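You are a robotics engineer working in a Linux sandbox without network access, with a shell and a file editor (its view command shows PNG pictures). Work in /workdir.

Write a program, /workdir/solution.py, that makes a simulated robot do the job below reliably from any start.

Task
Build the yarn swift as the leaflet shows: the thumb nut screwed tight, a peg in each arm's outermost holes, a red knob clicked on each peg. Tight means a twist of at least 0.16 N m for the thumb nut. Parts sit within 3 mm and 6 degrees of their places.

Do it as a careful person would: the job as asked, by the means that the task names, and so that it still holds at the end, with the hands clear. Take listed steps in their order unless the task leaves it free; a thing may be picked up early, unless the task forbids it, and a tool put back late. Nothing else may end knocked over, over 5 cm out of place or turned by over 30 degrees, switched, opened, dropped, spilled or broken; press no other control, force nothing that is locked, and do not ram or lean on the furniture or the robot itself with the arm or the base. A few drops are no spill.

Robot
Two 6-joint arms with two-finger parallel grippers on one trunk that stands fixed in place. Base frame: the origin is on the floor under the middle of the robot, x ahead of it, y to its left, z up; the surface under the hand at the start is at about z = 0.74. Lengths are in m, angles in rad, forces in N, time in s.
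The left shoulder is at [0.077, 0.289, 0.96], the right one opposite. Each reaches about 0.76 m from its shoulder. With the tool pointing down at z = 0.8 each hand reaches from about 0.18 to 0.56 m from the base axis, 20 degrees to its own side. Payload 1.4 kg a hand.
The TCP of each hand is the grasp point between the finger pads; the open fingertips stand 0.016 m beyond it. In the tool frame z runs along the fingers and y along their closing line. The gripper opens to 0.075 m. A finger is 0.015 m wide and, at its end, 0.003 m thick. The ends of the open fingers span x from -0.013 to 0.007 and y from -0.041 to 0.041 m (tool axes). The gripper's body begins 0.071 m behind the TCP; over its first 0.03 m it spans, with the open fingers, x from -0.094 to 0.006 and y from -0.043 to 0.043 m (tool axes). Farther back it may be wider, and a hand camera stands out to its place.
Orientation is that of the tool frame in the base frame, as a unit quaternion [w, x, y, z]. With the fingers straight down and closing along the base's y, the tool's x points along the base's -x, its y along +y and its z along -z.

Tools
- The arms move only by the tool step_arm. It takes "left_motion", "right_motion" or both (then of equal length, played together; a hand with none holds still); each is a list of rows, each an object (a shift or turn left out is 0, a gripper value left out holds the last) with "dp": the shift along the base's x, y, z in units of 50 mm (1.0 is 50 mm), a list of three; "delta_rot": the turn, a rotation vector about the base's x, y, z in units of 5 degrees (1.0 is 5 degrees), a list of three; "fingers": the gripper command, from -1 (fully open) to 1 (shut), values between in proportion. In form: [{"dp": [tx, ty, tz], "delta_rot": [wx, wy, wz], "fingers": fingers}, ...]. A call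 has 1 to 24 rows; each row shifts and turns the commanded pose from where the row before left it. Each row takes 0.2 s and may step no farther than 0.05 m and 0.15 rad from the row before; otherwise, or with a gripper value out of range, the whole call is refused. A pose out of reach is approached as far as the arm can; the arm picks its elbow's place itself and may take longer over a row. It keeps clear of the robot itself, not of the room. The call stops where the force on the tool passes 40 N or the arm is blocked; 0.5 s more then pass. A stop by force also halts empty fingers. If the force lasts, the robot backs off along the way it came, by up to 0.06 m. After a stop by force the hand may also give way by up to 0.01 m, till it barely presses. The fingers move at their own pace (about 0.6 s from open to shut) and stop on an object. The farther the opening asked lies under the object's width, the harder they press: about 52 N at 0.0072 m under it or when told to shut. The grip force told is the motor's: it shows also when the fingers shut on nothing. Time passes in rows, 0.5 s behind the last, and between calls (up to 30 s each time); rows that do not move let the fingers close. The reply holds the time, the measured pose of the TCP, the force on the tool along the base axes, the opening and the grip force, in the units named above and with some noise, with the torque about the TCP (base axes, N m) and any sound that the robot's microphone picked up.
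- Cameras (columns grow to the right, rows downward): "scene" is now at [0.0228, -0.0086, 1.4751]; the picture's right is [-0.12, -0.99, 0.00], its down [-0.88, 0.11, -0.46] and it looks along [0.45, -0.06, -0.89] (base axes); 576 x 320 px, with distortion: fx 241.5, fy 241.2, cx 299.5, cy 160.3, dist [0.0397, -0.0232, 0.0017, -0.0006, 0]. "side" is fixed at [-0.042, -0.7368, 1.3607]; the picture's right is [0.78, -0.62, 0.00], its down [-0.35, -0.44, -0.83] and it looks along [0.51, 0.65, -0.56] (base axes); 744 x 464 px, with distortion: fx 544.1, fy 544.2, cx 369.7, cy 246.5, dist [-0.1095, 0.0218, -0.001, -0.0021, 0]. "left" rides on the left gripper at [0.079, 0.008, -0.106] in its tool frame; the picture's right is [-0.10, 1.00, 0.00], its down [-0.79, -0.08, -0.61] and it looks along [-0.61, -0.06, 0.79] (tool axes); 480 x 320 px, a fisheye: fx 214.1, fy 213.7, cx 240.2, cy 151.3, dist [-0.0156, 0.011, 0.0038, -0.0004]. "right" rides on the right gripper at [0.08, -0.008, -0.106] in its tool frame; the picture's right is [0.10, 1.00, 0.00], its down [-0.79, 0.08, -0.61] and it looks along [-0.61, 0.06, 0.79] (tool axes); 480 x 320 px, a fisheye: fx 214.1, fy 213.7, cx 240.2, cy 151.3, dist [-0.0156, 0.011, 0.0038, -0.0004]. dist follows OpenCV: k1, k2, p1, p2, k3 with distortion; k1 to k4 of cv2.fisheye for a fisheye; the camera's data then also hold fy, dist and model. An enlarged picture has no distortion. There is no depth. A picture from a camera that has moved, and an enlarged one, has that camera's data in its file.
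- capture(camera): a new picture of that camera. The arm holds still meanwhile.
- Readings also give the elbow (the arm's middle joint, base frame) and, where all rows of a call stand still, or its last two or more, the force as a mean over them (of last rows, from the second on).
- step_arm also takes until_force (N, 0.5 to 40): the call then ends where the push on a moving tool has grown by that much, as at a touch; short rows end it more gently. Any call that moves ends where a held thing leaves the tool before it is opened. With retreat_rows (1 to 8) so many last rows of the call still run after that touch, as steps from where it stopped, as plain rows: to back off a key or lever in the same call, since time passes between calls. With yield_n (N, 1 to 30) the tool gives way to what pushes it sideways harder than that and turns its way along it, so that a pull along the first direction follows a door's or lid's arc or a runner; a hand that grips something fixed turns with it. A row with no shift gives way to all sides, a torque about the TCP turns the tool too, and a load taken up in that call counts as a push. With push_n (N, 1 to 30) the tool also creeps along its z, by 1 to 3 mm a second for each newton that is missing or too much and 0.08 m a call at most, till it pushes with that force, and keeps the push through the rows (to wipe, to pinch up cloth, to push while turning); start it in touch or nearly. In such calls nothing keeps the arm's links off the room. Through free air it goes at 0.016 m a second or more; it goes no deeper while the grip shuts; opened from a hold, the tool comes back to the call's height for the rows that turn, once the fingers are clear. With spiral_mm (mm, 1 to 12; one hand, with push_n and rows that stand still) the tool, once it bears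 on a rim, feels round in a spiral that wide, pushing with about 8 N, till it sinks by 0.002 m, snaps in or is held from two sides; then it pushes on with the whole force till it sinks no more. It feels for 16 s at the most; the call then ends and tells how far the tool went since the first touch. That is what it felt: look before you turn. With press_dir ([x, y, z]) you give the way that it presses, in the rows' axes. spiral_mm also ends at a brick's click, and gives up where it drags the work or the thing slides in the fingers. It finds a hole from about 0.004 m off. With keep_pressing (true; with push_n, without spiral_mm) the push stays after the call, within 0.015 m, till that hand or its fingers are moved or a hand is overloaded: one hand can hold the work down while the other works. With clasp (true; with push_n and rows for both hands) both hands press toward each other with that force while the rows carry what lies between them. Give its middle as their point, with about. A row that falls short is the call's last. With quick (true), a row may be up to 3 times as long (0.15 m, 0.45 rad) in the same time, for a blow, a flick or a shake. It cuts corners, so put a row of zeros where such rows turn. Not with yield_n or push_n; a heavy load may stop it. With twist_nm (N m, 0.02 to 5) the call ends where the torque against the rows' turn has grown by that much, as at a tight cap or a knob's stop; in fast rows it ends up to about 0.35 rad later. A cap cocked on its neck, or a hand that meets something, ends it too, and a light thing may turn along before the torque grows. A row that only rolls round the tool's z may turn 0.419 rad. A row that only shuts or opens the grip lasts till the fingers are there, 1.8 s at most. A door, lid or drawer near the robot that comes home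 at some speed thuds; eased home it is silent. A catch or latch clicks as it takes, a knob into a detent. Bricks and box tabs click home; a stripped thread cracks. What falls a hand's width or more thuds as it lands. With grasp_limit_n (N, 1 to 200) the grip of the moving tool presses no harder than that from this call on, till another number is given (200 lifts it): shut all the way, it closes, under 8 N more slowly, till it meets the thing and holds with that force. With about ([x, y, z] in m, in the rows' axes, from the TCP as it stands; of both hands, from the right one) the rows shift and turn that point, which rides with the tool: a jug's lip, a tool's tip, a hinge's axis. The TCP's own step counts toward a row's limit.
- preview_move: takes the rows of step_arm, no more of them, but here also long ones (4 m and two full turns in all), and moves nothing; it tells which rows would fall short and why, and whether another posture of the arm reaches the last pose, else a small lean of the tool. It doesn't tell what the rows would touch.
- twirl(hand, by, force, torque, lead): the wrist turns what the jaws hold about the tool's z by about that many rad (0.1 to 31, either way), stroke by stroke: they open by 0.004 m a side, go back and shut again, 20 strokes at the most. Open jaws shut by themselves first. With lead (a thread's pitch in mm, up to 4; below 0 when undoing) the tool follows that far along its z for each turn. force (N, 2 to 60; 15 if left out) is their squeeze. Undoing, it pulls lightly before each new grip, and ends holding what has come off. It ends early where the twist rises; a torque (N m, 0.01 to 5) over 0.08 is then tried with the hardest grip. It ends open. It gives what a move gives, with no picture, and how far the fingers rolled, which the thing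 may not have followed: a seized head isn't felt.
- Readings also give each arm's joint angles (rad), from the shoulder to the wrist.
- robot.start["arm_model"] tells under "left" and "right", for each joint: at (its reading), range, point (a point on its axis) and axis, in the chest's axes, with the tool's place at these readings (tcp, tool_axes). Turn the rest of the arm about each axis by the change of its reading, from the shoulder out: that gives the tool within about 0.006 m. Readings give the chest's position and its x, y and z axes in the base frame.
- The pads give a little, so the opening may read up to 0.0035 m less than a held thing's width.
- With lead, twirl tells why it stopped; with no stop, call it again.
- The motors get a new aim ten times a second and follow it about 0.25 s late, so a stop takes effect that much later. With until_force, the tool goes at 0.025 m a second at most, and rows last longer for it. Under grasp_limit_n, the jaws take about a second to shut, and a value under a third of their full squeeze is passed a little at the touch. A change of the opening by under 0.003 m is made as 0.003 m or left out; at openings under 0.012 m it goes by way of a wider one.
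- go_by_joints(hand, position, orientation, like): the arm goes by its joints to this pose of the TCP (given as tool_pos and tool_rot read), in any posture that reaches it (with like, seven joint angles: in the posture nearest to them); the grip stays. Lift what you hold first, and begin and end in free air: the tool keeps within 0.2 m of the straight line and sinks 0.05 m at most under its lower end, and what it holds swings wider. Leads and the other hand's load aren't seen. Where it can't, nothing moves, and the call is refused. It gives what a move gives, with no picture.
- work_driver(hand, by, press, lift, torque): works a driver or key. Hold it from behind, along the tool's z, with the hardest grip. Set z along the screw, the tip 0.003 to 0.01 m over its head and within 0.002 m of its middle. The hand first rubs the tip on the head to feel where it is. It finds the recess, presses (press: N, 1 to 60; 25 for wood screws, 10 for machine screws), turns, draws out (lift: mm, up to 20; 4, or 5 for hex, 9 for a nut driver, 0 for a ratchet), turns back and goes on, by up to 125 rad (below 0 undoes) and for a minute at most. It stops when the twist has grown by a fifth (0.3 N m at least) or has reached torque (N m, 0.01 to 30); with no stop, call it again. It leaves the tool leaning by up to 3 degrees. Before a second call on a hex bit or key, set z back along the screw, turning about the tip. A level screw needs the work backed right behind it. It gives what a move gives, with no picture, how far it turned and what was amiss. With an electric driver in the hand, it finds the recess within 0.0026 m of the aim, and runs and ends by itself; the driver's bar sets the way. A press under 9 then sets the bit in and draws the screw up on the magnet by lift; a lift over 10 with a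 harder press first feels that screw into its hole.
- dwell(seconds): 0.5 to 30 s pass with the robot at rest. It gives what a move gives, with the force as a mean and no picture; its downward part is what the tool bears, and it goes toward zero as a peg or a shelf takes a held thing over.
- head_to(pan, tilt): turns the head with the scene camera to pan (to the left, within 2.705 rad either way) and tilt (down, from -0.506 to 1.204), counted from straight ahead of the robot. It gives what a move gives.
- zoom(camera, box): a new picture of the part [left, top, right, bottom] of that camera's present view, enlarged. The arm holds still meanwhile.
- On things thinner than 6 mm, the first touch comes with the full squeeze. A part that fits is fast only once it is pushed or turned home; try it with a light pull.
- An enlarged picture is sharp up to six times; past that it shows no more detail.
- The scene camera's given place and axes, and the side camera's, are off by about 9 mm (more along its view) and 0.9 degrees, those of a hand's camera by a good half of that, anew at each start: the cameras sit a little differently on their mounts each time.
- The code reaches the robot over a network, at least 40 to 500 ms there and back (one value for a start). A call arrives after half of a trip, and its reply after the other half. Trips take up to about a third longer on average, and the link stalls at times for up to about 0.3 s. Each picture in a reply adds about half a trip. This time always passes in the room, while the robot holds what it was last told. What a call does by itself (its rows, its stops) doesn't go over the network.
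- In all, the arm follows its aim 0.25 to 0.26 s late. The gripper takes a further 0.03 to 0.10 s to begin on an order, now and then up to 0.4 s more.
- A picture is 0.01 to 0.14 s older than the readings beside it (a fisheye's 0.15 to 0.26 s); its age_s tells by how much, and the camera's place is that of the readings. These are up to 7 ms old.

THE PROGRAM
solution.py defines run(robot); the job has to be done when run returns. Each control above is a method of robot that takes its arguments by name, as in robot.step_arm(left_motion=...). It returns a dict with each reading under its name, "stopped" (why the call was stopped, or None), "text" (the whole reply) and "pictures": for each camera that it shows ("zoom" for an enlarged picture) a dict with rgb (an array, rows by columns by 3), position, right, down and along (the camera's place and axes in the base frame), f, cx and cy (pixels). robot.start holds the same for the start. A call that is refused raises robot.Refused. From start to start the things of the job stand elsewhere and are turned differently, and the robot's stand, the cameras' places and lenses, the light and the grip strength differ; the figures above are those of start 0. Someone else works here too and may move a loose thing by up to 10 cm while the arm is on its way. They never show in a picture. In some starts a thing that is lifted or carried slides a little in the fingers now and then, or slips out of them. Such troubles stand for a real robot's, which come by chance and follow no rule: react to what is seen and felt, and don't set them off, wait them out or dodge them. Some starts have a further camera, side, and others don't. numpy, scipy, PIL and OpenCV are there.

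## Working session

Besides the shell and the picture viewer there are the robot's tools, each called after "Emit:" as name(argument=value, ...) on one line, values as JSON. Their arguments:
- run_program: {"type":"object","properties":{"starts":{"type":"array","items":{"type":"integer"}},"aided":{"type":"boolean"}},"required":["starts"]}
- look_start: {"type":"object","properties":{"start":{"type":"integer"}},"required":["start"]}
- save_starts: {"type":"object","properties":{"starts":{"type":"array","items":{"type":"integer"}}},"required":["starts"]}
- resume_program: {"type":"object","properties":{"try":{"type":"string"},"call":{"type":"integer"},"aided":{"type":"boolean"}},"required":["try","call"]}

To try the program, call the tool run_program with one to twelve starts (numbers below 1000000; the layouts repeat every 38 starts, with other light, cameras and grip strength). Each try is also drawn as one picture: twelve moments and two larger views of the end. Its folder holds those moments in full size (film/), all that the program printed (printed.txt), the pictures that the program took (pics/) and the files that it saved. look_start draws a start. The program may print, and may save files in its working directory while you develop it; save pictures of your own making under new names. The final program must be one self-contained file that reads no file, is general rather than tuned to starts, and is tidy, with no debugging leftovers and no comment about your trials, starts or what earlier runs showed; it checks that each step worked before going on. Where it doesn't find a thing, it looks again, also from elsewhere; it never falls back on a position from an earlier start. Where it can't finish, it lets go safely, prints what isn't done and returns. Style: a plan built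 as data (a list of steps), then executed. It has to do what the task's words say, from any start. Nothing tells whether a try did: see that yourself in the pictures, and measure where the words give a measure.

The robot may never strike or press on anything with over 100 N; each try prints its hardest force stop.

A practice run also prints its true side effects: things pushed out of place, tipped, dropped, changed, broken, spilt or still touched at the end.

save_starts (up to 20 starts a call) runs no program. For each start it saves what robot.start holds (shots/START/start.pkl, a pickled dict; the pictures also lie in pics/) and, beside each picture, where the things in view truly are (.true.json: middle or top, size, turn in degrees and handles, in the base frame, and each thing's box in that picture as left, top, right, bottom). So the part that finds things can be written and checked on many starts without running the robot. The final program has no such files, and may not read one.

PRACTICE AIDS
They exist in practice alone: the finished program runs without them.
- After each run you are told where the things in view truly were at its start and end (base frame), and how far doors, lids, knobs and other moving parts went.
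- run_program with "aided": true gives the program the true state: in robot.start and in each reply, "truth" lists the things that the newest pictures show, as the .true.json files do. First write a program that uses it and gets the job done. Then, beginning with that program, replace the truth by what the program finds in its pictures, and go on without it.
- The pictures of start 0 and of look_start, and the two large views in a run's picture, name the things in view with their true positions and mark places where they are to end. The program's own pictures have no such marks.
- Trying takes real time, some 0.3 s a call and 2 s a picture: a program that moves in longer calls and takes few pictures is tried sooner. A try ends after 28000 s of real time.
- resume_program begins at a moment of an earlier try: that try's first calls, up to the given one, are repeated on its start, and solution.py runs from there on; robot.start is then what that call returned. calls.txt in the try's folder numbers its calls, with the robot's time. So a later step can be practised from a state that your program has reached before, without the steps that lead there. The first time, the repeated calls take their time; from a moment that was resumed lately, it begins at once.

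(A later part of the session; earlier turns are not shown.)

```bash
cd /workdir && cat src/c_vision.py
```

```text
# --------------------------------------------------------------------------- fitting pictures

def features(rgb):
    """Two hues and a lightness, all such that a colour cast cancels in a difference."""
    r, g, b = np.moveaxis(np.log(np.asarray(rgb, np.float32) + 12), -1, 0)
    return np.stack([r - g, 0.7 * (b - g), 0.15 * (r + g + b)], -1)


MAT_LOOK = np.float32([-0.18, -0.1, 2.3])
SWELL = 0.25 * MM                                         # how much an outline may be off its model all round


class View:
    """One picture with its lens."""

    def __init__(self, picture):
        self.rgb = np.asarray(picture["rgb"], np.float32)
        self.smooth = cv2.GaussianBlur(self.rgb, (0, 0), 0.7)
        self.features = features(self.smooth)
        self.green = np.float32((self.features[..., :2] < (-0.05, -0.02)).all(-1))
        greens = self.features[self.green > 0]
        self.tones = self.features - (np.median(greens, 0) if len(greens) > 500 else MAT_LOOK)
        self.f = np.array([picture["f"], picture.get("fy", picture["f"])])
        self.centre = np.array([picture["cx"], picture["cy"]])
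        self.size = np.array(self.rgb.shape[1::-1])
        self.dist, self.fisheye = picture.get("dist"), picture.get("model") == "fisheye"
        axes = np.column_stack([picture["right"], picture["down"], picture["along"]])
        self.T = pose(picture["position"], Rotation.from_matrix(axes).as_matrix())

    def project(self, P):
        """Pixels of points given in the camera's axes."""
        xy, z, k = P[..., :2], P[..., 2:], self.dist
        if self.fisheye:
            r = np.linalg.norm(xy, axis=-1, keepdims=True) + 1e-12
            t = np.arctan2(r, z)
            xy = xy / r * t * np.polyval([k[3], k[2], k[1], k[0], 1], t * t)
        else:
            xy = xy / np.maximum(z, 1e-4)
            if k is not None:
                r = np.minimum((xy ** 2).sum(-1, keepdims=True), 2.5)
                x, y = xy[..., :1], xy[..., 1:]
                xy = xy * np.polyval([k[4], k[1], k[0], 1], r) + np.concatenate(
                    [2 * k[2] * x * y + k[3] * (r + 2 * x * x),
                     k[2] * (r + 2 * y * y) + 2 * k[3] * x * y], -1)
        return xy * self.f + self.centre

    def rays(self, uv):
        """Directions, in the camera's axes, that pixels look along."""
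        xy = ((np.asarray(uv, float) - self.centre) / self.f).reshape(-1, 1, 2)
        if self.dist is not None:
            lens = cv2.fisheye if self.fisheye else cv2
            xy = lens.undistortPoints(xy, np.eye(3), np.array(self.dist, float))
        return unit(np.c_[xy.reshape(-1, 2), np.ones(len(xy))])

    def shows(self, uv, margin=3):
        inside = ((uv > margin) & (uv < self.size - 1 - margin)).all(-1)
        if self.fisheye:
            inside &= np.linalg.norm(uv - self.centre, axis=-1) < 0.48 * self.size[0] - margin
        return inside


def read(image, uv):
    return cv2.remap(image, uv.astype(np.float32), None, cv2.INTER_LINEAR,
                     borderMode=cv2.BORDER_REPLICATE)


def cast(placed, rays):
    """Depth, stuff and body of the first solid on each ray from the camera."""
    depth = np.full(len(rays), np.inf)
    stuff, owner = np.full(len(rays), STUFF.index("unknown")), np.full(len(rays), -1)
    for index, (body, M) in enumerate(placed):
        origin, local = inv(M)[:3, 3], rays @ M[:3, :3]
        for solid in body.solids:
            d = solid.hit(origin, local) - (0.002 if solid.stuff == STUFF.index("hole") else 0)
            nearer = d < depth
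            depth[nearer], stuff[nearer], owner[nearer] = d[nearer], solid.stuff, index
    return depth, stuff, owner


class Outline:
    """Points on the edges that a view should show, with the contrast expected across each."""

    def __init__(self, view, placed, only=None, step=4.0):
        found = [np.zeros((0, 8))]
        for index, (body, M) in enumerate(placed):
            if only is None or body in only:
                found += [self._contour(view, solid, M, index, step) for solid in body.solids]
        found = np.vstack(found)
        P, out, owner, stuff = found[:, :3], found[:, 3:6], found[:, 6].astype(int), found[:, 7]
        far = np.linalg.norm(P, axis=1)
        aside = out * far[:, None] / view.f[0]
        depth, seen, whose = (a.reshape(4, -1) for a in cast(
            placed, unit(np.vstack([P + k * aside for k in (-2.0, -0.6, 0.6, 3.0)]))))
        contrast = PALETTE[:, seen[2]] - PALETTE[:, seen[1]]
        keep = ((seen[0] == stuff) & (seen[1] == stuff) & (whose[1] == owner)
                & (np.abs(depth[1] - far) < 0.008) & (depth[2] > far - 0.003)
                & (seen[2] == seen[3]) & (seen[2] != STUFF.index("unknown"))
                & (np.linalg.norm(contrast[0], axis=1) > 0.12))
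        self.P, self.out, self.owner = P[keep], out[keep], owner[keep]
        self.contrast = contrast[:, keep] / np.maximum((contrast[:, keep] ** 2).sum(2, keepdims=True), 0.03)
        self.uv = view.project(self.P)
        along = view.project(self.P + 1e-5 * np.cross(self.out, unit(self.P))) - self.uv
        normal = unit(along[:, ::-1] * [1, -1])
        across = ((view.project(self.P + 1e-5 * self.out) - self.uv) * normal).sum(1) / 1e-5
        self.normal, self.scale = normal * np.sign(across)[:, None], np.abs(across)

    @staticmethod
    def _contour(view, solid, M, index, step):
        origin = inv(M)[:3, 3]
        a, b, n, m = solid.pieces.transpose(1, 0, 2)
        rim = (((a - origin) * n).sum(1) > 0) != (((a - origin) * m).sum(1) > 0)
        if solid.stuff == STUFF.index("hole"):
            rim = (np.abs(n[:, 2] - m[:, 2]) > 0.5) & (np.abs(a[:, 2] - origin[2])
                                                       < np.abs(solid.centre[2] - origin[2]))
        a, b, outward = apply(M, a[rim]), apply(M, b[rim]), (n + m)[rim]
        ua, ub = view.project(a), view.project(b)
        length = np.linalg.norm(ub - ua, axis=1) * (view.shows(ua, -20) | view.shows(ub, -20))
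        length = np.cumsum(np.minimum(length, 100) * (a[:, 2] > 0.01))
        if not len(length) or length[-1] < step:
            return np.zeros((0, 8))
        marks = np.arange(step / 2, length[-1], step)
        k = np.searchsorted(length, marks)
        t = (length[k] - marks) / np.diff(np.r_[0, length])[k]
        P = b[k] + t[:, None] * (a - b)[k]
        out = unit(np.cross((b - a)[k], P))
        if solid.stuff == STUFF.index("hole"):
            outward = outward * [1, 1, 0]
        out *= np.sign((out * (outward[k] @ M[:3, :3].T)).sum(1))[:, None]
        rows = np.c_[P, out, np.full(len(P), index), np.full(len(P), solid.stuff)]
        return rows[view.shows(view.project(P))]

    def likeness(self, change):
        """How well changes of colour, one row for each point, agree with the expected ones."""
        wanted = self.contrast[:, :, None]
        share = (change * wanted).sum(-1)
        amiss = np.sqrt(np.maximum((change ** 2).sum(-1) * (wanted ** 2).sum(-1) - share ** 2, 0))
        return (share - 0.5 * amiss).max(0)

    def measure(self, view, reach):
        """How many pixels outward each edge truly lies, and whether it was found."""
        s = np.arange(-reach - 3, reach + 4)
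        profile = read(view.features, self.uv[:, None] + s[:, None] * self.normal[:, None])
        like = self.likeness(profile[:, 4:] - profile[:, :-4])
        peak = (like[:, 1:-1] >= like[:, :-2]) & (like[:, 1:-1] >= like[:, 2:])
        like, s = like[:, 1:-1] * peak, s[3:-3]
        best = (np.minimum(like, 0.8) * np.exp(-0.6 * (s / reach) ** 2)).argmax(1)
        offset, found = s[best].astype(float), like[np.arange(len(best)), best] > 0.25
        fine = np.arange(-2.5, 2.6, 0.5)
        for _ in range(2):
            colour = read(view.smooth, self.uv[:, None]
                          + (offset[:, None] + fine)[..., None] * self.normal[:, None])
            inner, outer = colour[:, :2].mean(1, keepdims=True), colour[:, -2:].mean(1, keepdims=True)
            share = ((colour - inner) * (outer - inner)).sum(-1) / (((outer - inner) ** 2).sum(-1) + 1)
            offset += np.clip(5.5 * (0.5 - np.clip(share, 0, 1).mean(1)), -1, 1)
        return offset, found

    def scan(self, view, motions, width):
        """Mean likeness of the outline after each of many motions in the camera's axes."""
        if not len(self.P):
            return np.zeros(len(motions))
        uv = view.project(np.einsum("mij,nj->nmi", motions[:, :3, :3], self.P) + motions[:, :3, 3])
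        blurred = cv2.GaussianBlur(view.features, (0, 0), 0.5 * width)
        aside = width * self.normal[:, None]
        like = self.likeness(read(blurred, uv + aside) - read(blurred, uv - aside))
        return (np.clip(like, 0, 0.8) * view.shows(uv)).mean(0)


class Sight:
    """Pictures from one standing camera, whose pose C in the room is known to within cov.

    mount is the camera's pose in the tool's frame, where carried bodies are given.
    """

    def __init__(self, views, C, cov, mount=None):
        self.views, self.C, self.cov, self.mount = list(views), C, cov, mount

    def frame(self, body):
        return inv(self.mount if body.carried else self.C)

    def place(self, bodies):
        return [(body, self.frame(body) @ body.T) for body in bodies]

    def aim(self, bodies, span):
        """Turns the camera to where the room's edges agree best with the first view."""
        view = self.views[0]
        for span, count in ((span, 15), (span / 5, 7)):
            outline = Outline(view, self.place(bodies), [b for b in bodies if not b.carried], 9)
            grid = np.linspace(-span, span, count)
            turns = list(itertools.product(grid, grid, np.linspace(-span, span, 5) * 0.7))
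            motions = np.array([pose(R=turn(w)) for w in turns])
            score = outline.scan(view, motions, max(2.0, view.f[0] * (grid[1] - grid[0]) * 0.7))
            self.C = self.C @ inv(motions[score.argmax()])

    def seek(self, body, bodies, axis, about, turns, span, pace=0.002):
        """Moves a body to where it best agrees with the first view: turned about an axis by
        any of these angles, and shifted across that axis by up to span."""
        view, frame, start, best = self.views[0], self.frame(body), body.T, (-np.inf,)
        steps = np.arange(-span, span + 1e-9, pace)
        shifts = np.array(list(itertools.product(steps, steps))) @ np.eye(3)[axis == 0]
        width = max(2.0, view.f[0] * pace / np.linalg.norm(apply(frame, about)))
        for group in np.array_split(turns, int(np.ptp(turns) / 0.28) + 1):
            body.place(turned(start, axis * group.mean(), about))
            poses = np.repeat([turned(start, axis * angle, about) for angle in group], len(shifts), 0)
            poses[:, :3, 3] += np.tile(shifts, (len(group), 1))
            outline = Outline(view, self.place(bodies), body.family, 6)
            score = outline.scan(view, frame @ poses @ inv(frame @ body.T), width)
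            score -= 0.03 * np.add.outer(np.abs(group), np.linalg.norm(shifts, axis=1) / (span + pace)).ravel()
            best = max(best, (score.max(), poses[score.argmax()]), key=lambda b: b[0])
        body.place(best[1])

    def fit(self, bodies, free=(), reaches=(10, 6, 4, 3, 3), camera=True, only=None, start=None):
        """Adjusts the camera and the free bodies, each held to its prior, to the edges seen."""
        movers = list(free)
        priors = [self.C if start is None else start] + [b.expected for b in movers]
        weights = [np.linalg.inv(c) for c in [self.cov if camera else np.eye(6) * 1e-14]
                   + [b.cov for b in movers]]
        for reach in reaches:
            placed = self.place(bodies)
            rows, offsets, owners, shown = [np.zeros((0, 6 + 7 * len(movers)))], [[]], [[]], [[]]
            for view in self.views:
                outline = Outline(view, placed, only, 3.0 if view.fisheye else 5.0)
                if len(outline.P):
                    closer = 1.0 if view is self.views[0] or reach < 4 else 1.5
                    offset, found = outline.measure(view, int(reach * closer))
                    rows.append(self._slopes(outline, placed, movers)[found])
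                    offsets.append(offset[found])
                    owners.append(outline.owner[found])
                    shown.append(outline.owner)
            J, r = np.vstack(rows), np.concatenate(offsets)
            drift = np.concatenate([untwist(inv(T0) @ T) for T0, T in
                                    zip(priors, [self.C] + [b.seat for b in movers])]
                                   + [np.zeros(len(movers))])
            prior = np.eye(len(drift)) / SWELL ** 2
            for k, w in enumerate(weights):
                prior[6 * k:6 * k + 6, 6 * k:6 * k + 6] = w
            d = np.zeros(len(drift))
            for width in np.array([1.0, 0.7, 0.5, 0.4, 0.3, 0.25]) * reach:
                w = 0.5 / (1 + ((r - J @ d) / width) ** 2) ** 2
                H = J.T @ (J * w[:, None]) + prior
                d = np.linalg.solve(H, J.T @ (w * r) - prior @ drift)
            self.C = self.C @ twist(d[:6])
            for k, body in enumerate(movers, 1):
                body.place(body.T @ twist(d[6 * k:6 * k + 6]))
        agree = np.concatenate(owners)[np.abs(r - J @ d) < 1.3]
        shown = np.concatenate(shown)
        for index, body in enumerate(bodies):
            if only is None or body in only:
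                body.seen = int((shown == index).sum())
                body.support = (agree == index).sum() / max(body.seen, 1)
        return len(agree) / max(len(shown), 1)

    @staticmethod
    def _slopes(outline, placed, movers):
        """Pixels that each edge point moves outward for each motion of camera and bodies,
        and for each body's swelling."""
        g = outline.out * outline.scale[:, None]
        J = np.zeros((len(g), 6 + 7 * len(movers)))
        bodies, frames = zip(*placed)
        in_room = np.array([not body.carried for body in bodies])[outline.owner]
        J[in_room, :6] = -np.c_[g, np.cross(outline.P, g)][in_room]
        for k, body in enumerate(movers):
            M = frames[bodies.index(body)]
            mine = np.array([other in body.family for other in bodies])[outline.owner]
            J[mine, 6 * k + 6:6 * k + 12] = np.c_[g @ M[:3, :3],
                                                  np.cross(outline.P - M[:3, 3], g) @ M[:3, :3]][mine]
            J[:, k - len(movers)] = outline.scale * (outline.owner == bodies.index(body))
        return J
```

```bash
cd /workdir && cat src/d_arm.py
```

```text
# --------------------------------------------------------------------------- the arms

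FRICTION = np.array([7, 26, 18, 22, 18, 18]) * 1e-3      # how far a moving joint trails its aim
LAG = np.array([-FRICTION, FRICTION])                    # the same, going either way
SCATTER = np.array([1.5, 4, 4, 3, 3, 4]) * 1e-3          # how much a joint's stop scatters
STIFFNESS = np.array([80, 80, 80, 10, 10, 10])           # N m for each rad that a joint trails
OPEN = 0.075


class Setback(Exception):
    """A step did not go as it should."""


class Chain:
    """The six joints of one arm."""

    def __init__(self, model, chest):
        used = [k for k, (low, high) in enumerate(model["range"]) if high > low]
        self.home = np.array(model["at"])[used]
        self.low, self.high = np.array(model["range"])[used].T
        self.points = apply(chest, np.array(model["point"])[used])
        self.axes = unit(np.array(model["axis"])[used] @ chest[:3, :3].T)
        self.tool = chest @ pose(model["tcp"], squared(np.array(model["tool_axes"]).T))
        upper, fore = unit(np.diff(self.points[1:4], axis=0))
        self.low[1:3] = -0.2, self.home[2] - np.arccos(upper @ fore) + 0.1

    def forward(self, q):
        """Tool poses and Jacobians for rows of joint angles."""
        q = np.atleast_2d(q)
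        T = np.tile(np.eye(4), (len(q), 1, 1))
        axes, points = np.zeros((2, len(q), 6, 3))
        for k, (axis, point) in enumerate(zip(self.axes, self.points)):
            axes[:, k], points[:, k] = T[:, :3, :3] @ axis, T[:, :3, :3] @ point + T[:, :3, 3]
            step = np.tile(np.eye(4), (len(q), 1, 1))
            step[:, :3, :3] = Rotation.from_rotvec((q[:, k:k + 1] - self.home[k]) * axis).as_matrix()
            step[:, :3, 3] = point - step[:, :3, :3] @ point
            T = T @ step
        T = T @ self.tool
        J = np.concatenate([np.cross(axes, T[:, None, :3, 3] - points), axes], 2)
        return T, J.transpose(0, 2, 1)

    def solve(self, goals, seed=None, offset=0.0):
        """Readings for tool poses, and how far each stays from its limits (-1: no reach)."""
        goals = np.reshape(goals, (-1, 4, 4))
        q = np.tile(self.home if seed is None else seed, (len(goals), 1))
        if seed is None:
            q[:, 0] += (self.bearing(goals[:, :3, 3]) - self.bearing(self.points[3])) * self.axes[0, 2]
            q[:, 5] = 0
        for _ in range(25):
            T, J = self.forward(q + offset)
            error = pose_errors(goals, T)
            if np.abs(error).max() < 2e-5:
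                break
            Jt = J.transpose(0, 2, 1)
            step = (Jt @ np.linalg.solve(J @ Jt + 2e-5 * np.eye(6), error[..., None]))[..., 0]
            q = np.clip(q + step / np.maximum(1, np.abs(step).max(1, keepdims=True) / 0.5),
                        self.low, self.high)
        margin = np.minimum(q - self.low, self.high - q).min(1)
        return q, np.where(np.abs(error).max(1) < 1e-3, margin, -1.0)

    def bearing(self, points):
        away = np.asarray(points)[..., :2] - self.points[0, :2]
        return np.arctan2(away[..., 1], away[..., 0])

    def distance(self, point):
        return np.linalg.norm((point - self.points[0])[..., :2], axis=-1)


class Arm:
    """One arm: its readings, what they are off by, and moves that allow for friction.

    Joint angles are always those that are read; poses are always true ones.
    """

    def __init__(self, robot, hand):
        start = robot.start
        chest = pose(start["chest position"], squared(np.array(start["chest axes"]).T))
        self.robot, self.hand, self.chain = robot, hand, Chain(start["arm_model"][hand], chest)
        self.q, self.load, self.lag = self.chain.home, None, LAG
        self.side, self.error, self.heard, self.shut = np.sign(self.chain.points[0, 1]), np.zeros(12), "", False
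        self.goal, self.shunned = None, []                # where it went last, and where things went wrong
        self.doubt = np.diag(np.r_[0.02, 0.02, 0.03, [0.05] * 3, 0.012, 0.012, 0.004, [0.01] * 3] ** 2)
        self.note(start)
        self.aim, self.adrift, self.looked, self.calibrated = self.q.copy(), False, None, False
        self.lens = View(start["pictures"][hand])
        self.mount = inv(self.reading) @ self.lens.T

    def note(self, reply):
        w, *xyz = reply[self.hand + "_tool_rot"]
        self.reading = pose(reply[self.hand + "_tool_pos"], Rotation.from_quat([*xyz, w]).as_matrix())
        self.q = self.chain.solve(self.reading, self.q)[0][0]
        self.opening, self.twist = reply[self.hand + "_opening"], reply[self.hand + "_torque"][2]
        self.heard += str(reply.get("heard") or "")
        return reply

    def forward(self, q):
        T, J = self.chain.forward(q + self.error[:6])
        return nudged(T, self.error[6:]), J

    def solve(self, goals, seed=None):
        return self.chain.solve(nudged(np.reshape(goals, (-1, 4, 4)), -self.error[6:]), seed,
                                self.error[:6])

    @property
    def T(self):
        return self.forward(self.q)[0][0]

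    def since_look(self):
        """How far the joints have gone since the hand was last seen, at most 1; 4 before that."""
        return 4.0 if self.looked is None else min(1.0, np.abs(self.q - self.looked).max())

    def correct(self, T):
        """Shares what the tool is seen to be off by between the joints and a local remainder."""
        moved = min(1.0, self.since_look())
        self.doubt[6:, 6:] += spread(0.5 + 2 * moved, 0.1 + 0.4 * moved)
        poses, J = self.forward(self.q)
        H = np.c_[J[0], np.eye(6)]
        gain = self.doubt @ H.T @ np.linalg.inv(H @ self.doubt @ H.T)
        self.doubt -= gain @ H @ self.doubt
        for _ in range(2):
            self.error += gain @ pose_errors(T[None], self.T[None])[0]
        self.looked = self.q.copy()

    def rows(self, aims, grip=None):
        """Rows that take the commanded pose through these joint angles."""
        poses = self.chain.forward(np.vstack([self.aim, aims]))[0]
        rows = []
        for step in pose_errors(poses[1:], poses[:-1]):
            count = int(max(np.linalg.norm(step[:3]) / 0.049, np.linalg.norm(step[3:]) / 0.148)) + 1
            row = {"dp": (step[:3] / count / 0.05).tolist(),
                   "delta_rot": (step[3:] / count / (5 * DEG)).tolist()}
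            if grip is not None:
                row["fingers"] = float(np.clip(1 - 2 * grip / OPEN, -1, 1))
            rows += [row] * count
        return rows

    def send(self, aims, grip=None, **options):
        aims = np.clip(aims, self.chain.low - 0.02, self.chain.high - 0.004)
        rows = self.rows(aims, grip)
        self.aim, self.shut = aims[-1].copy(), self.shut if grip is None else grip == 0
        for first in range(0, len(rows), 24):
            reply = self.note(self.robot.step_arm(
                **{self.hand + "_motion": rows[first:first + 24]}, **options))
            if reply["stopped"] or any(key.startswith(self.hand + " hand out") for key in reply):
                self.aim, self.adrift = self.q.copy(), True
                break
        if self.load is not None and self.opening < 0.006:
            kind, self.load = self.load.kind, None
            raise Setback(f"the {kind} has left the fingers")
        return reply

    def allowance(self, way):
        """How far ahead to aim joints that go down (-1), stand (0) or go up (1)."""
        return np.choose(way + 1, [self.lag[0], self.lag.mean(0), self.lag[1]])

    def follow(self, path, grip=None, free=True, push=0.0, **options):
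        """Goes through joint angles, each joint aimed ahead by what its friction takes,
        and by what makes the tool press down with the force push.

        After a move in free air, what is left over goes into the next moves' allowance.
        """
        last, way, aims = self.q.copy(), np.zeros(6, int), []
        for q in path:
            moves = np.abs(q - last) > 1e-3
            way[moves], last[moves] = np.sign(q - last)[moves], q[moves]
            aims.append(last + self.allowance(way))
        aims = list(aims - np.reshape(push, (-1, 1)) * self.forward(np.array(path))[1][:, 2] / STIFFNESS)
        adrift, self.adrift = self.adrift, False
        reply = self.send(aims + aims[-1:] * 2, grip, **options)
        if free and not self.adrift:
            if adrift:
                self.aim += self.q - last
            else:
                share = np.array([(way < 0) * 0.7 + (way > 0) * 0.3, (way > 0) * 0.7 + (way < 0) * 0.3])
                self.lag = np.clip(self.lag + share * np.clip(last - self.q, -0.03, 0.03), LAG - 0.03, LAG + 0.03)
        self.adrift |= adrift and not free
        return reply

    def press(self, force):
        """Pushes from where the tool stands; what gives way takes about 1 N a mm off the force."""
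        give = force @ self.forward(self.q)[1][0][:3] / STIFFNESS
        aim = self.q + give + self.allowance((np.sign(give) * (np.abs(give) > 0.004)).astype(int))
        return self.send([self.aim + (aim - self.aim) * t for t in (1 / 3, 2 / 3, 1, 1)])

    def relax(self):
        return self.follow([self.q], free=False)

    def rungs(self, q, count):
        """Joint angles that lift the tool from q in steps of 2 cm; it leans where a joint ends."""
        found, weights = [q], np.array([1, 1, 1, 0.15, 0.15, 0.15])[:, None]
        for _ in range(count):
            A = np.vstack([weights * self.forward(q)[1][0], 0.01 * np.eye(6)])
            room = np.minimum(self.chain.low + 0.07 - q, -1e-6), np.maximum(self.chain.high - 0.07 - q, 1e-6)
            q = q + lsq_linear(A, np.r_[0.02 * Z, np.zeros(9)], room).x
            found.append(q)
        return found

    def line(self, *goals, pace=0.03):
        """Joint angles along straight lines through tool poses."""
        poses = [self.T]
        for goal in goals:
            T, error = poses[-1], pose_errors(goal[None], poses[-1][None])[0]
            count = int(max(np.linalg.norm(error[:3]), 0.3 * np.linalg.norm(error[3:])) / pace) + 1
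            poses += [nudged(T, error * t / count) for t in range(1, count + 1)]
        q, margin = self.solve(poses[1:], self.q)
        if margin.min() < 0:
            raise Setback(f"the {self.hand} hand does not reach that far")
        return q

    def sweep(self, *corners, pace=0.04):
        """Joint angles, a row's length apart, along straight lines through the corners."""
        path = [self.q]
        for corner in corners:
            q = path[-1]
            poses = self.chain.forward(q + np.linspace(0, 1, 9)[:, None] * (corner - q))[0]
            steps = pose_errors(poses[1:], poses[:-1])
            count = int(8 * max(np.linalg.norm(steps[:, :3], axis=1).max(),
                                0.29 * np.linalg.norm(steps[:, 3:], axis=1).max()) / pace) + 1
            path += [q + (corner - q) * t / count for t in range(1, count + 1)]
        return np.array(path[1:])

    def move(self, *goals, pace=0.03, **options):
        return self.follow(self.line(*goals, pace=pace), **options)

    def grip(self, opening, **options):
        return self.send([self.aim], opening, **options)

    def trim(self, goal, point, slack, rounds=6):
        """Nudges those joints that best bring a point of the tool to its place at the goal.

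        slack holds, as rows, shifts and turns of about the size that may be left over.
        Gives what is left over in those units.
        """
        weight, at, lag = np.linalg.inv(slack).T, pose(point), self.lag
        for attempt in range(rounds + 1):
            T, J = (a[0] for a in self.forward(self.q))
            J[:3] += np.cross(J[3:].T, T[:3, :3] @ point).T
            A, error = weight @ J, weight @ pose_errors((goal @ at)[None], (T @ at)[None])[0]
            if np.abs(error).max() < 1 or attempt == rounds:
                break
            choices = []
            for chosen in map(np.array, itertools.product((False, True), repeat=6)):
                if chosen.any():
                    step = np.zeros(6)
                    step[chosen] = np.linalg.lstsq(A[:, chosen], error, rcond=None)[0]
                    scatter = ((A * SCATTER)[:, chosen] ** 2).sum() * (0.3 if attempt < rounds - 3 else 1)
                    choices.append((((error - A @ step) ** 2).sum() + 0.3 * np.abs(step / 0.05).sum()
                                    + scatter, step))
            cost, step = min(choices, key=lambda choice: choice[0])
            if cost > error @ error:
                break
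            self.follow([self.q + step])
        if np.abs(error).max() > 2:                       # held up by something else than friction
            self.lag = lag
        return np.abs(error).max()
```

```bash
cd /workdir && cat src/e_find.py src/f_bench.py
```

```text
# --------------------------------------------------------------------------- finding the parts

CELL = 2 * MM                                             # the grid of a view from above
GRID = np.mgrid[-0.22:0.24:CELL, -0.5:0.5:CELL, 0:1].transpose(1, 2, 3, 0)[:, :, 0]
BARS = ("foot", "cross foot", "lower arm", "upper arm")
ALIKE = (BARS, ("washer",), ("peg",), ("knob",), ("spacer", "nut"))
TOPPLED = pose(R=turn(Y * np.pi / 2))


def on_top(T, shift=4.0, yaw=3.0):
    """How the pose of a thing on a level top may differ from T."""
    return carry_over(spread([shift, shift, 0.02], [0.01, 0.01, yaw]), pose(R=T[:3, :3]))


def rests(kind, x, y, yaw, lying):
    """Poses, in the board's frame, in which a loose part can lie with its middle over a point."""
    radius, height = extent(kind)
    out = np.r_[[x, y] - np.clip([x, y], *MAT.T * MM), 0]
    off, centred = np.linalg.norm(out), pose(-Z * height / 2)
    held = [T for T in FIXTURES.get(kind, []) if np.hypot(*(T[:2, 3] - (x, y))) < 0.012]
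    if held or kind == "peg" and not lying:
        return held
    if lying:
        return [flat(x, y, radius - STEP * MM * (off > 0), yaw) @ TOPPLED @ centred]
    poses = [flat(x, y, 0, yaw)] * bool(off < 0.004 or kind in BARS and off < radius)
    poses += [flat(x, y, -STEP * MM, yaw)] * bool(off > radius - 0.004)
    if 0 < off < radius + 0.004 and kind not in BARS:
        leans = np.arange(10, 37) * DEG
        beyond = (STEP * MM / np.sin(leans) - radius) * np.cos(leans)
        k = np.abs(beyond + height / 2 * np.sin(leans) - off).argmin()
        z = height / 2 * np.cos(leans[k]) - beyond[k] * np.tan(leans[k])
        poses.append(pose((x, y, z), turn(np.cross(Z, unit(out)) * leans[k])) @ centred)
    return poses


def favour(tones, stuff, behind):
    """How much more like a stuff colours are than like what else would show there."""
    misfits = [np.min([np.linalg.norm((tones - looks[k]) * [1, 1, 0.6], axis=-1) for looks in PALETTE], 0)
               for k in (behind, stuff)]
    return np.subtract(*np.minimum(misfits, 0.45)) * (behind != STUFF.index("unknown"))


def find_board(sight):
    """The pose of the board that best covers the green in the first view."""
    view, cell = sight.views[0], 4 * MM
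    grid = np.mgrid[0:0.9:cell, -0.8:0.8:cell, TOP:TOP + 1].transpose(1, 2, 3, 0)[:, :, 0]
    uv = view.project(apply(inv(sight.C), grid))
    green = (read(view.green, uv) - 0.02) * view.shows(uv)
    plan = np.mgrid[-0.32:0.321:cell, -0.48:0.481:cell, 0:1].transpose(1, 2, 3, 0)[:, :, 0]
    best = (0.2, None)
    for yaw in np.arange(-20, 21) * DEG:
        xy = (plan @ turn(Z * yaw))[..., :2] / MM
        on_mat, on_rack = (((xy > part[:, 0]) & (xy < part[:, 1])).all(-1) for part in (MAT, RACK))
        score = cv2.filter2D(green, -1, (on_mat - 2.0 * on_rack) / on_mat.sum(),
                             borderType=cv2.BORDER_CONSTANT)
        if score.max() > best[0]:
            best = (score.max(), flat(*grid[np.unravel_index(score.argmax(), score.shape)], yaw))
    return best[1]


class Search:
    """Looks for parts in what a sight shows beyond the bodies that are known."""

    def __init__(self, sight, bodies):
        self.sight, self.bodies, self.board = sight, list(bodies), bodies[0]

    def spots(self, kind, lying, count):
        """The places and yaws where a part's top view best matches the pictures."""
        radius, height = extent(kind)
        stance = pose(Z * radius) @ TOPPLED @ pose(-Z * height / 2) if lying else pose()
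        half = 0.19 if kind in BARS else 0.05
        plan = np.mgrid[-half:half + 1e-6:CELL, -half:half + 1e-6:CELL, -3:-2].reshape(3, -1).T
        depth, stuffs, _ = cast([(Body(kind, pose()), pose(-3 * Z) @ stance)], unit(plan))
        P = apply(inv(self.sight.C) @ self.board.T,
                  GRID + Z * (3 - np.median(depth[np.isfinite(depth)])))
        depth, behind, _ = (a.reshape(P.shape[:2]) for a in cast(
            self.sight.place(self.bodies), unit(P.reshape(-1, 3))))
        tones, seen = np.zeros(P.shape, np.float32), np.zeros(P.shape[:2], bool)
        for view in self.sight.views:
            uv = view.project(P)
            shown = view.shows(uv) & (P[..., 2] > 0.02)
            tones[shown], seen[shown] = read(view.tones, uv)[shown], True
        seen &= depth > np.linalg.norm(P, axis=-1) - 0.004
        side = int(np.sqrt(len(plan)))
        layers = [(favour(tones, stuff, behind) * seen,
                   np.float32(stuffs == stuff).reshape(side, side) * (3 if STUFF[stuff] == "hole" else 1))
                  for stuff in set(stuffs) - {STUFF.index("unknown")}]
        yaws = (np.arange(0, 180, 3) if kind in BARS else np.arange(0, 360, 15) if lying else [0])
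        scores = np.zeros((len(yaws), *seen.shape), np.float32)
        for score, yaw in zip(scores, yaws):
            spin = cv2.getRotationMatrix2D((side // 2, side // 2), float(yaw), 1)
            for gain, mask in layers:
                score += cv2.filter2D(gain, -1, cv2.warpAffine(mask, spin, (side, side)),
                                      borderType=cv2.BORDER_CONSTANT)
        score, found = scores.max(0), []
        for _ in range(count):
            k = np.unravel_index(score.argmax(), score.shape)
            yaw = yaws[scores[(slice(None), *k)].argmax()] * DEG
            found.append((*GRID[k][:2], yaw, lying))
            away = np.abs((GRID - GRID[k]) @ turn(Z * yaw))
            score[(away[..., 0] < (half if kind in BARS else 1.5 * radius)) & (away[..., 1] < 1.5 * radius)] = -np.inf
        return found

    def gain(self, body):
        """By how much the colours are better explained with the body: summed over its
        area in square mm, and on average."""
        M = self.sight.frame(body) @ body.T
        corners = apply(M, np.vstack([solid.corners for solid in body.solids]))
        view = max(self.sight.views, key=lambda v: v.f[0] * v.shows(v.project(corners)).mean() ** 3)
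        low, high = (np.clip(f(view.project(corners), 0), 0, view.size) for f in (np.min, np.max))
        step = max(1, np.sqrt(np.prod(high - low) / 8000))
        uv = np.mgrid[low[0]:high[0] + 1:step, low[1]:high[1] + 1:step].reshape(2, -1).T
        uv = uv[view.shows(uv, 0)]
        if len(uv) < 20:
            return 0.0, 0.0
        rays = view.rays(uv)
        depth, stuff, _ = cast([(body, M)], rays)
        far, behind, _ = cast(self.sight.place([b for b in self.bodies if b is not body]), rays)
        tones = read(view.tones, uv[None])[0]
        shown = depth < far - 0.001
        gains = favour(tones, stuff, behind)[shown]
        return gains @ (step * depth[shown] / view.f[0] / MM) ** 2, gains.sum() / max(len(gains), 20)

    def trial(self, kind, T):
        """A part fitted to the pictures from a pose in the board's frame."""
        T = self.board.T @ T
        body = Body(kind, T, on_top(T))
        self.sight.fit(self.bodies + [body], [body], (6, 4, 3), camera=False, only=[body])
        body.total, body.mean = self.gain(body)
        body.merit = body.total * (0.3 + body.support) * (0.75 if tilt_of(T) > 1 else 1)
        return body

    def resettle(self, body):
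        """The best of the ways in which a part can rest about where it seems to be."""
        for _ in range(2):
            T = inv(self.board.T) @ body.T
            x, y, _ = apply(inv(self.board.T), body.middle)
            yaw = np.arctan2(T[1, 2], T[0, 2])
            ways = [(yaw, False)] + [(yaw, True), (yaw + np.pi, True)] * body.lying
            poses = [rest for way in ways for rest in rests(body.kind, x, y, *way)]
            body = max([self.trial(body.kind, T) for T in poses], key=lambda b: b.merit, default=body)
        return body

    def find(self, kinds, sure=0.55):
        """As many of these kinds of parts as the pictures show with that much support."""
        known = len(self.bodies)
        for group in ALIKE:
            wanted = [kind for kind in kinds if kind in group]
            self.accept([self.trial(kind, T) for kind in set(wanted)
                         for T in FIXTURES.get(kind, [])], wanted, sure)
            while wanted and self.accept(self.trials(wanted), wanted, sure):
                pass
        return self.bodies[known:]

    def trials(self, wanted):
        found = []
        for kind in sorted(set(wanted)):
            for lying in [False] * (kind != "peg") + [True] * (kind not in BARS + ("washer",)):
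                found += [self.trial(kind, T) for spot in self.spots(kind, lying, len(wanted) + 2)
                          for T in rests(kind, *spot)]
        return [b if b.kind in BARS else self.resettle(b) for b in found if b.merit > 15]

    def accept(self, trials, wanted, sure):
        count = len(wanted)
        for body in sorted(trials, key=lambda b: -b.merit):
            if (body.kind in wanted and body.support > sure
                    and self.gain(body)[0] > max(0.7 * body.total, 15)):
                wanted.remove(body.kind)
                self.bodies.append(body)
        return len(wanted) < count


# --------------------------------------------------------------------------- looking

KIT = [*BARS, "spacer", "washer", "nut"] + ["peg", "knob"] * 4
# kind: what it goes on, its height there, and how far over that it meets bolt, hole or pin
FITS = {"cross foot": ("foot", 0.0, 0.081), "spacer": ("foot", 0.018, 0.072),
        "washer": ("foot", 0.052, 0.038), "lower arm": ("foot", 0.058, 0.032),
        "upper arm": ("lower arm", 0.0, 0.023), "nut": ("foot", 0.0845, 0.0055),
        "peg": ("arms", 0.003, 0.015), "knob": ("peg", 0.082, 0.007)}
LAPPED = ("cross foot", "upper arm")                      # these drop into their base's notch
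PADS = np.array([-1, 0, 9]) * MM                          # the middle of the pads, in the tool's axes
IN_HAND = spread([1.5, 0.5, 3], [0.7, 3, 0.7])             # how a part may sit between the fingers
PLAY = {"lower arm": spread(0.4, [2, 2, 3]), "upper arm": spread(0.3, 0.7),     # and on its base
        "peg": spread([0.3, 0.3, 1], [1.2, 1.2, 0.1]), "nut": spread([0.4, 0.4, 1.5], 0.1)}


def zoom_box(lens, P, magnify):
    """The part of a camera's view around a point given in its axes."""
    half = (np.full(2, lens.size[1]) if lens.fisheye else lens.size) / 2 / magnify
    middle = np.clip(lens.project(P), half, lens.size - half)
    return [int(round(v)) for v in (*(middle - half), *(middle + half))]


class Bench:
    """What is known of the things on the table, and the ways to look at them."""

    def __init__(self, robot):
        self.robot = robot
        self.arms = [Arm(robot, hand) for hand in ("left", "right")]
        self.bodies = []
        self.platform, self.trunk = Body("platform", pose()), Body("trunk", pose())
        self.head_error = pose()

    def all(self, kind):
        return [body for body in self.bodies if body.kind == kind]

    def one(self, kind):
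        if not self.all(kind):
            raise Setback(f"the {kind} is not to be seen")
        return self.all(kind)[0]

    def built(self, kind):
        return [body for body in self.all(kind) if body.base is not None]

    def loose(self, kind):
        return [body for body in self.all(kind) if body.base is None]

    def seats(self, kind):
        """The empty seats for a kind of part, each as its base and its pose on that."""
        on, z, _ = FITS[kind]
        if kind == "peg":
            seats = [(bar, flat(side * HOLES[-1] * MM, 0, z)) for bar in self.swift()[1:] for side in (1, -1)]
        elif kind == "knob":
            seats = [(peg, flat(0, 0, z)) for peg in self.built("peg")]
        else:
            yaws = range(0, 180, 15) if kind == "lower arm" else [90 * (kind in LAPPED)]
            seats = [(self.one(on), flat(0, 0, z, yaw * DEG)) for yaw in yaws]
        return [(base, seat) for base, seat in seats if not any(
            rider.kind == kind and np.linalg.norm((rider.home - seat)[:2, 3]) < 0.01 for rider in base.riders)]

    def swift(self):
        """The parts of the swift that can move against each other or the board."""
        return self.all("foot") + self.built("lower arm") + self.built("upper arm")

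    def missing(self):
        """The kinds of the parts that are neither on the table nor in a hand."""
        known = self.bodies + [arm.load for arm in self.arms if arm.load]
        return list((Counter(KIT) - Counter(body.kind for body in known)).elements())

    def forget(self, body):
        self.bodies = [other for other in self.bodies if other not in body.family]
        body.mount(None)

    def around(self, arm=None):
        hand = [gripper(arm.opening)] + [arm.load] * bool(arm.load) if arm else []
        return self.bodies + [self.platform] + hand

    def seek(self, sight, bodies, body, span):
        """Searches about for a body that has moved. Feet and arms share the bolt but turn apart."""
        if body.carried:
            sight.seek(body, bodies, Y, PADS, np.arange(-72, 73, 4) * DEG, 0.014)
            if tilt_of(inv(body.home) @ body.T) > 10 * DEG:
                body.home = body.T
            return
        rotors = self.built("lower arm") if body in self.swift() else []
        for rotor in rotors:
            rotor.mount(None)
        turns = np.arange(-45, 46, 1.5) * DEG if body.kind in BARS else np.zeros(1)
        sight.seek(body, bodies, Z, body.p, turns, span, max(0.003, span / 20))
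        for rotor in rotors:
            foot = self.one("foot")
            foot.place(shifted(foot.T, (body.p - foot.p) * [1, 1, 0]))
            rotor.mount(foot, flat(0, 0, rotor.p[2] - foot.p[2], yaw_of(rotor.T) - yaw_of(foot.T)))

    def adjust(self, sight, bodies, free, span=0.021):
        """Fits the camera and the free bodies; searches about for those that do not agree."""
        def fit():
            for body in free:
                body.cov = (body.slack * (carry_over(IN_HAND, body.T) + spread([0, 0, 2], 0)) if body.carried
                            else PLAY[body.kind] if body.base else on_top(body.T))
            return sight.fit(bodies, free, (7, 5, 4, 3, 3), only=[b for b in bodies if b.kind != "gripper"])

        agreement, swift = fit(), self.swift()
        for body in sorted(free, key=lambda b: b not in swift[1:]):
            group = [b for b in body.family if body in swift[1:] or not set(b.chain) & set(swift[1:])]
            support = sum(b.support * b.seen for b in group) / max(sum(b.seen for b in group), 1)
            if sum(b.seen for b in group) < 20 or support > 0.5 + 0.1 * body.carried or body.base and body not in swift[:2]:
                continue
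            camera, states = sight.C, [dict(vars(b)) for b in bodies]
            self.seek(sight, bodies, body, span)
            again = fit()
            if sum((b.support - support - 0.1) * b.seen for b in group) > 0:
                agreement = again
            else:
                sight.C = camera
                for other, state in zip(bodies, states):
                    vars(other).update(state)
        return agreement

    def overview(self):
        """Pictures of the head's camera: the whole, and each half of the board enlarged."""
        view = View(self.robot.capture(camera="scene")["pictures"]["scene"])
        sight = Sight([view], view.T @ self.head_error, spread(9, 1))
        board = self.bodies[0].T if self.bodies else find_board(sight)
        if board is None:
            raise Setback("the board is not to be seen")
        for side in (1, -1):
            corners = list(itertools.product((-0.2, 0.21), (-0.04 * side, 0.46 * side), (0, 0.04)))
            uv = view.project(apply(inv(sight.C) @ board, corners))
            part = zoom_box(view, view.rays([(uv.min(0) + uv.max(0)) / 2])[0],
                            max(1.5, (view.size / np.ptp(uv, axis=0)).min()))
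            sight.views.append(View(self.robot.zoom(camera="scene", box=part)["pictures"]["zoom"]))
        if not self.bodies:
            first = [Body("board", board)]
            first += Search(sight, first + [self.platform]).find(BARS, 0.35)
            for body in first:
                body.cov = on_top(body.T, 15, 2)
            if sight.fit(first + [self.platform], first, (8, 6, 4, 3, 3)) < 0.45:
                raise Setback("the board does not look as it should")
            self.bodies, self.head_error = first[:1], inv(view.T) @ sight.C
        return sight

    def shoot(self, arm, close=None, wide=True, magnify=2.0):
        """Takes the hand camera's whole view and one enlarged around a point in the room."""
        views = []
        if wide:
            views.append(View(self.robot.capture(camera=arm.hand)["pictures"][arm.hand]))
        if close is not None:
            part = zoom_box(arm.lens, apply(inv(arm.T @ arm.mount), close), magnify)
            views.append(View(self.robot.zoom(camera=arm.hand, box=part)["pictures"]["zoom"]))
        moved = arm.since_look()
        return Sight(views, arm.T @ arm.mount, spread(1 + 4 * moved, 0.3 + 1.5 * moved), arm.mount)

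    def orient(self, arm, sight):
        """Finds where the camera stands from the room's edges in its whole view."""
        bodies, guess, tries = self.around(arm), sight.C, []
        for span in (max(2 * np.sqrt(sight.cov[3, 3]), 2 * DEG), 7 * DEG, 12 * DEG):
            sight.C = guess
            sight.aim(bodies, span)
            tries.append((sight.fit(bodies, (), (9, 6, 4), only=self.bodies, start=guess), sight.C))
            if tries[-1][0] > 0.45:
                break
        sight.C = max(tries, key=lambda t: t[0])[1]

    def look(self, arm, close=None, free=(), wide=False):
        """Fits the hand's pose and that of the free bodies to new pictures of its camera."""
        far = arm.since_look() > 0.15
        sight, bodies = self.shoot(arm, close, wide or far or close is None), self.around(arm)
        if far:
            self.orient(arm, sight)
        if arm.load in free and (wide or far):
            sight.seek(arm.load, bodies, Y, PADS, np.arange(-8, 9, 4) * DEG, 0.012)
        if self.adjust(sight, bodies, list(free)) < 0.2:
            raise Setback(f"the {arm.hand} camera does not show what it should")
        arm.correct(sight.C @ inv(arm.mount))
        return sight

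    def cross_look(self, arm, other, base):
        """Settles, from the other hand's camera, what a hand's own cannot tell: how far off
        the part in that hand is, compared with the base that it is to go on."""
        part, hand = arm.load, Body("gripper", arm.T)
        ray = np.r_[unit((inv(part.T) @ arm.mount)[:3, 3]), 0, 0, 0]
        twin = Body(part.kind, arm.T @ part.T, np.outer(ray, ray) * (4 * MM) ** 2
                    + carry_over(spread(0.5, [0.5, 4, 0.5]), pose(R=part.T[:3, :3])))
        hand.solids = hand_solids(arm.opening)
        sight = self.shoot(other, twin.p, False, 4.0)
        sight.cov, bodies = spread(3, 0.3), self.around(other) + [hand, twin]
        sight.aim(bodies, 0.8 * DEG)
        sight.fit(bodies, [twin], (10, 7, 5, 4, 3, 3), only=[base, twin])
        if all(body.support > 0.5 and body.seen > 20 for body in (base, twin)):
            part.T = part.home = inv(arm.T) @ twin.T
            part.slack = 0.1

    def calibrate(self, arm):
        """Finds how the camera sits on its hand, from the fingers in its view."""
        sight = self.shoot(arm, apply(arm.T, [0, 0, -0.005]), magnify=1.6)
        self.orient(arm, sight)
        hand = gripper(arm.opening)
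        sight.seek(hand, self.bodies + [hand], Z, PADS, np.zeros(1), 0.016)
        sight.fit(self.bodies + [hand], [hand], (8, 6, 4, 3, 2), camera=False, only=[hand])
        if hand.support < 0.45:
            raise Setback(f"the {arm.hand} camera does not show its fingers")
        sight.mount = arm.mount = inv(hand.T) @ arm.mount
        arm.correct(sight.C @ inv(arm.mount))
        return sight

    def inspect(self, arm, part):
        """Looks at a loose part from close by, and finds it anew if it is not where it was."""
        before = part.T
        sight = self.look(arm, part.middle, [part], wide=True)
        search = Search(sight, [body for body in self.around(arm) if body is not part])
        best = search.trial(part.kind, inv(search.board.T) @ part.T)
        if part.kind not in BARS:
            best = search.resettle(best)
            if best.support < 0.4 or best.total < 15:
                best = max([best] + search.trials([part.kind]), key=lambda body: body.merit)
        elif best.support < 0.85:
            best = max([best] + search.trials([part.kind]), key=lambda bar: bar.support * min(bar.seen, 150))
        if best.support < 0.25 or best.total < 10:
            self.forget(part)
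            raise Setback(f"the {part.kind} is not where it was")
        part.T = spun_like(best.T, before, np.pi if part.kind in BARS else 1e-9)
```

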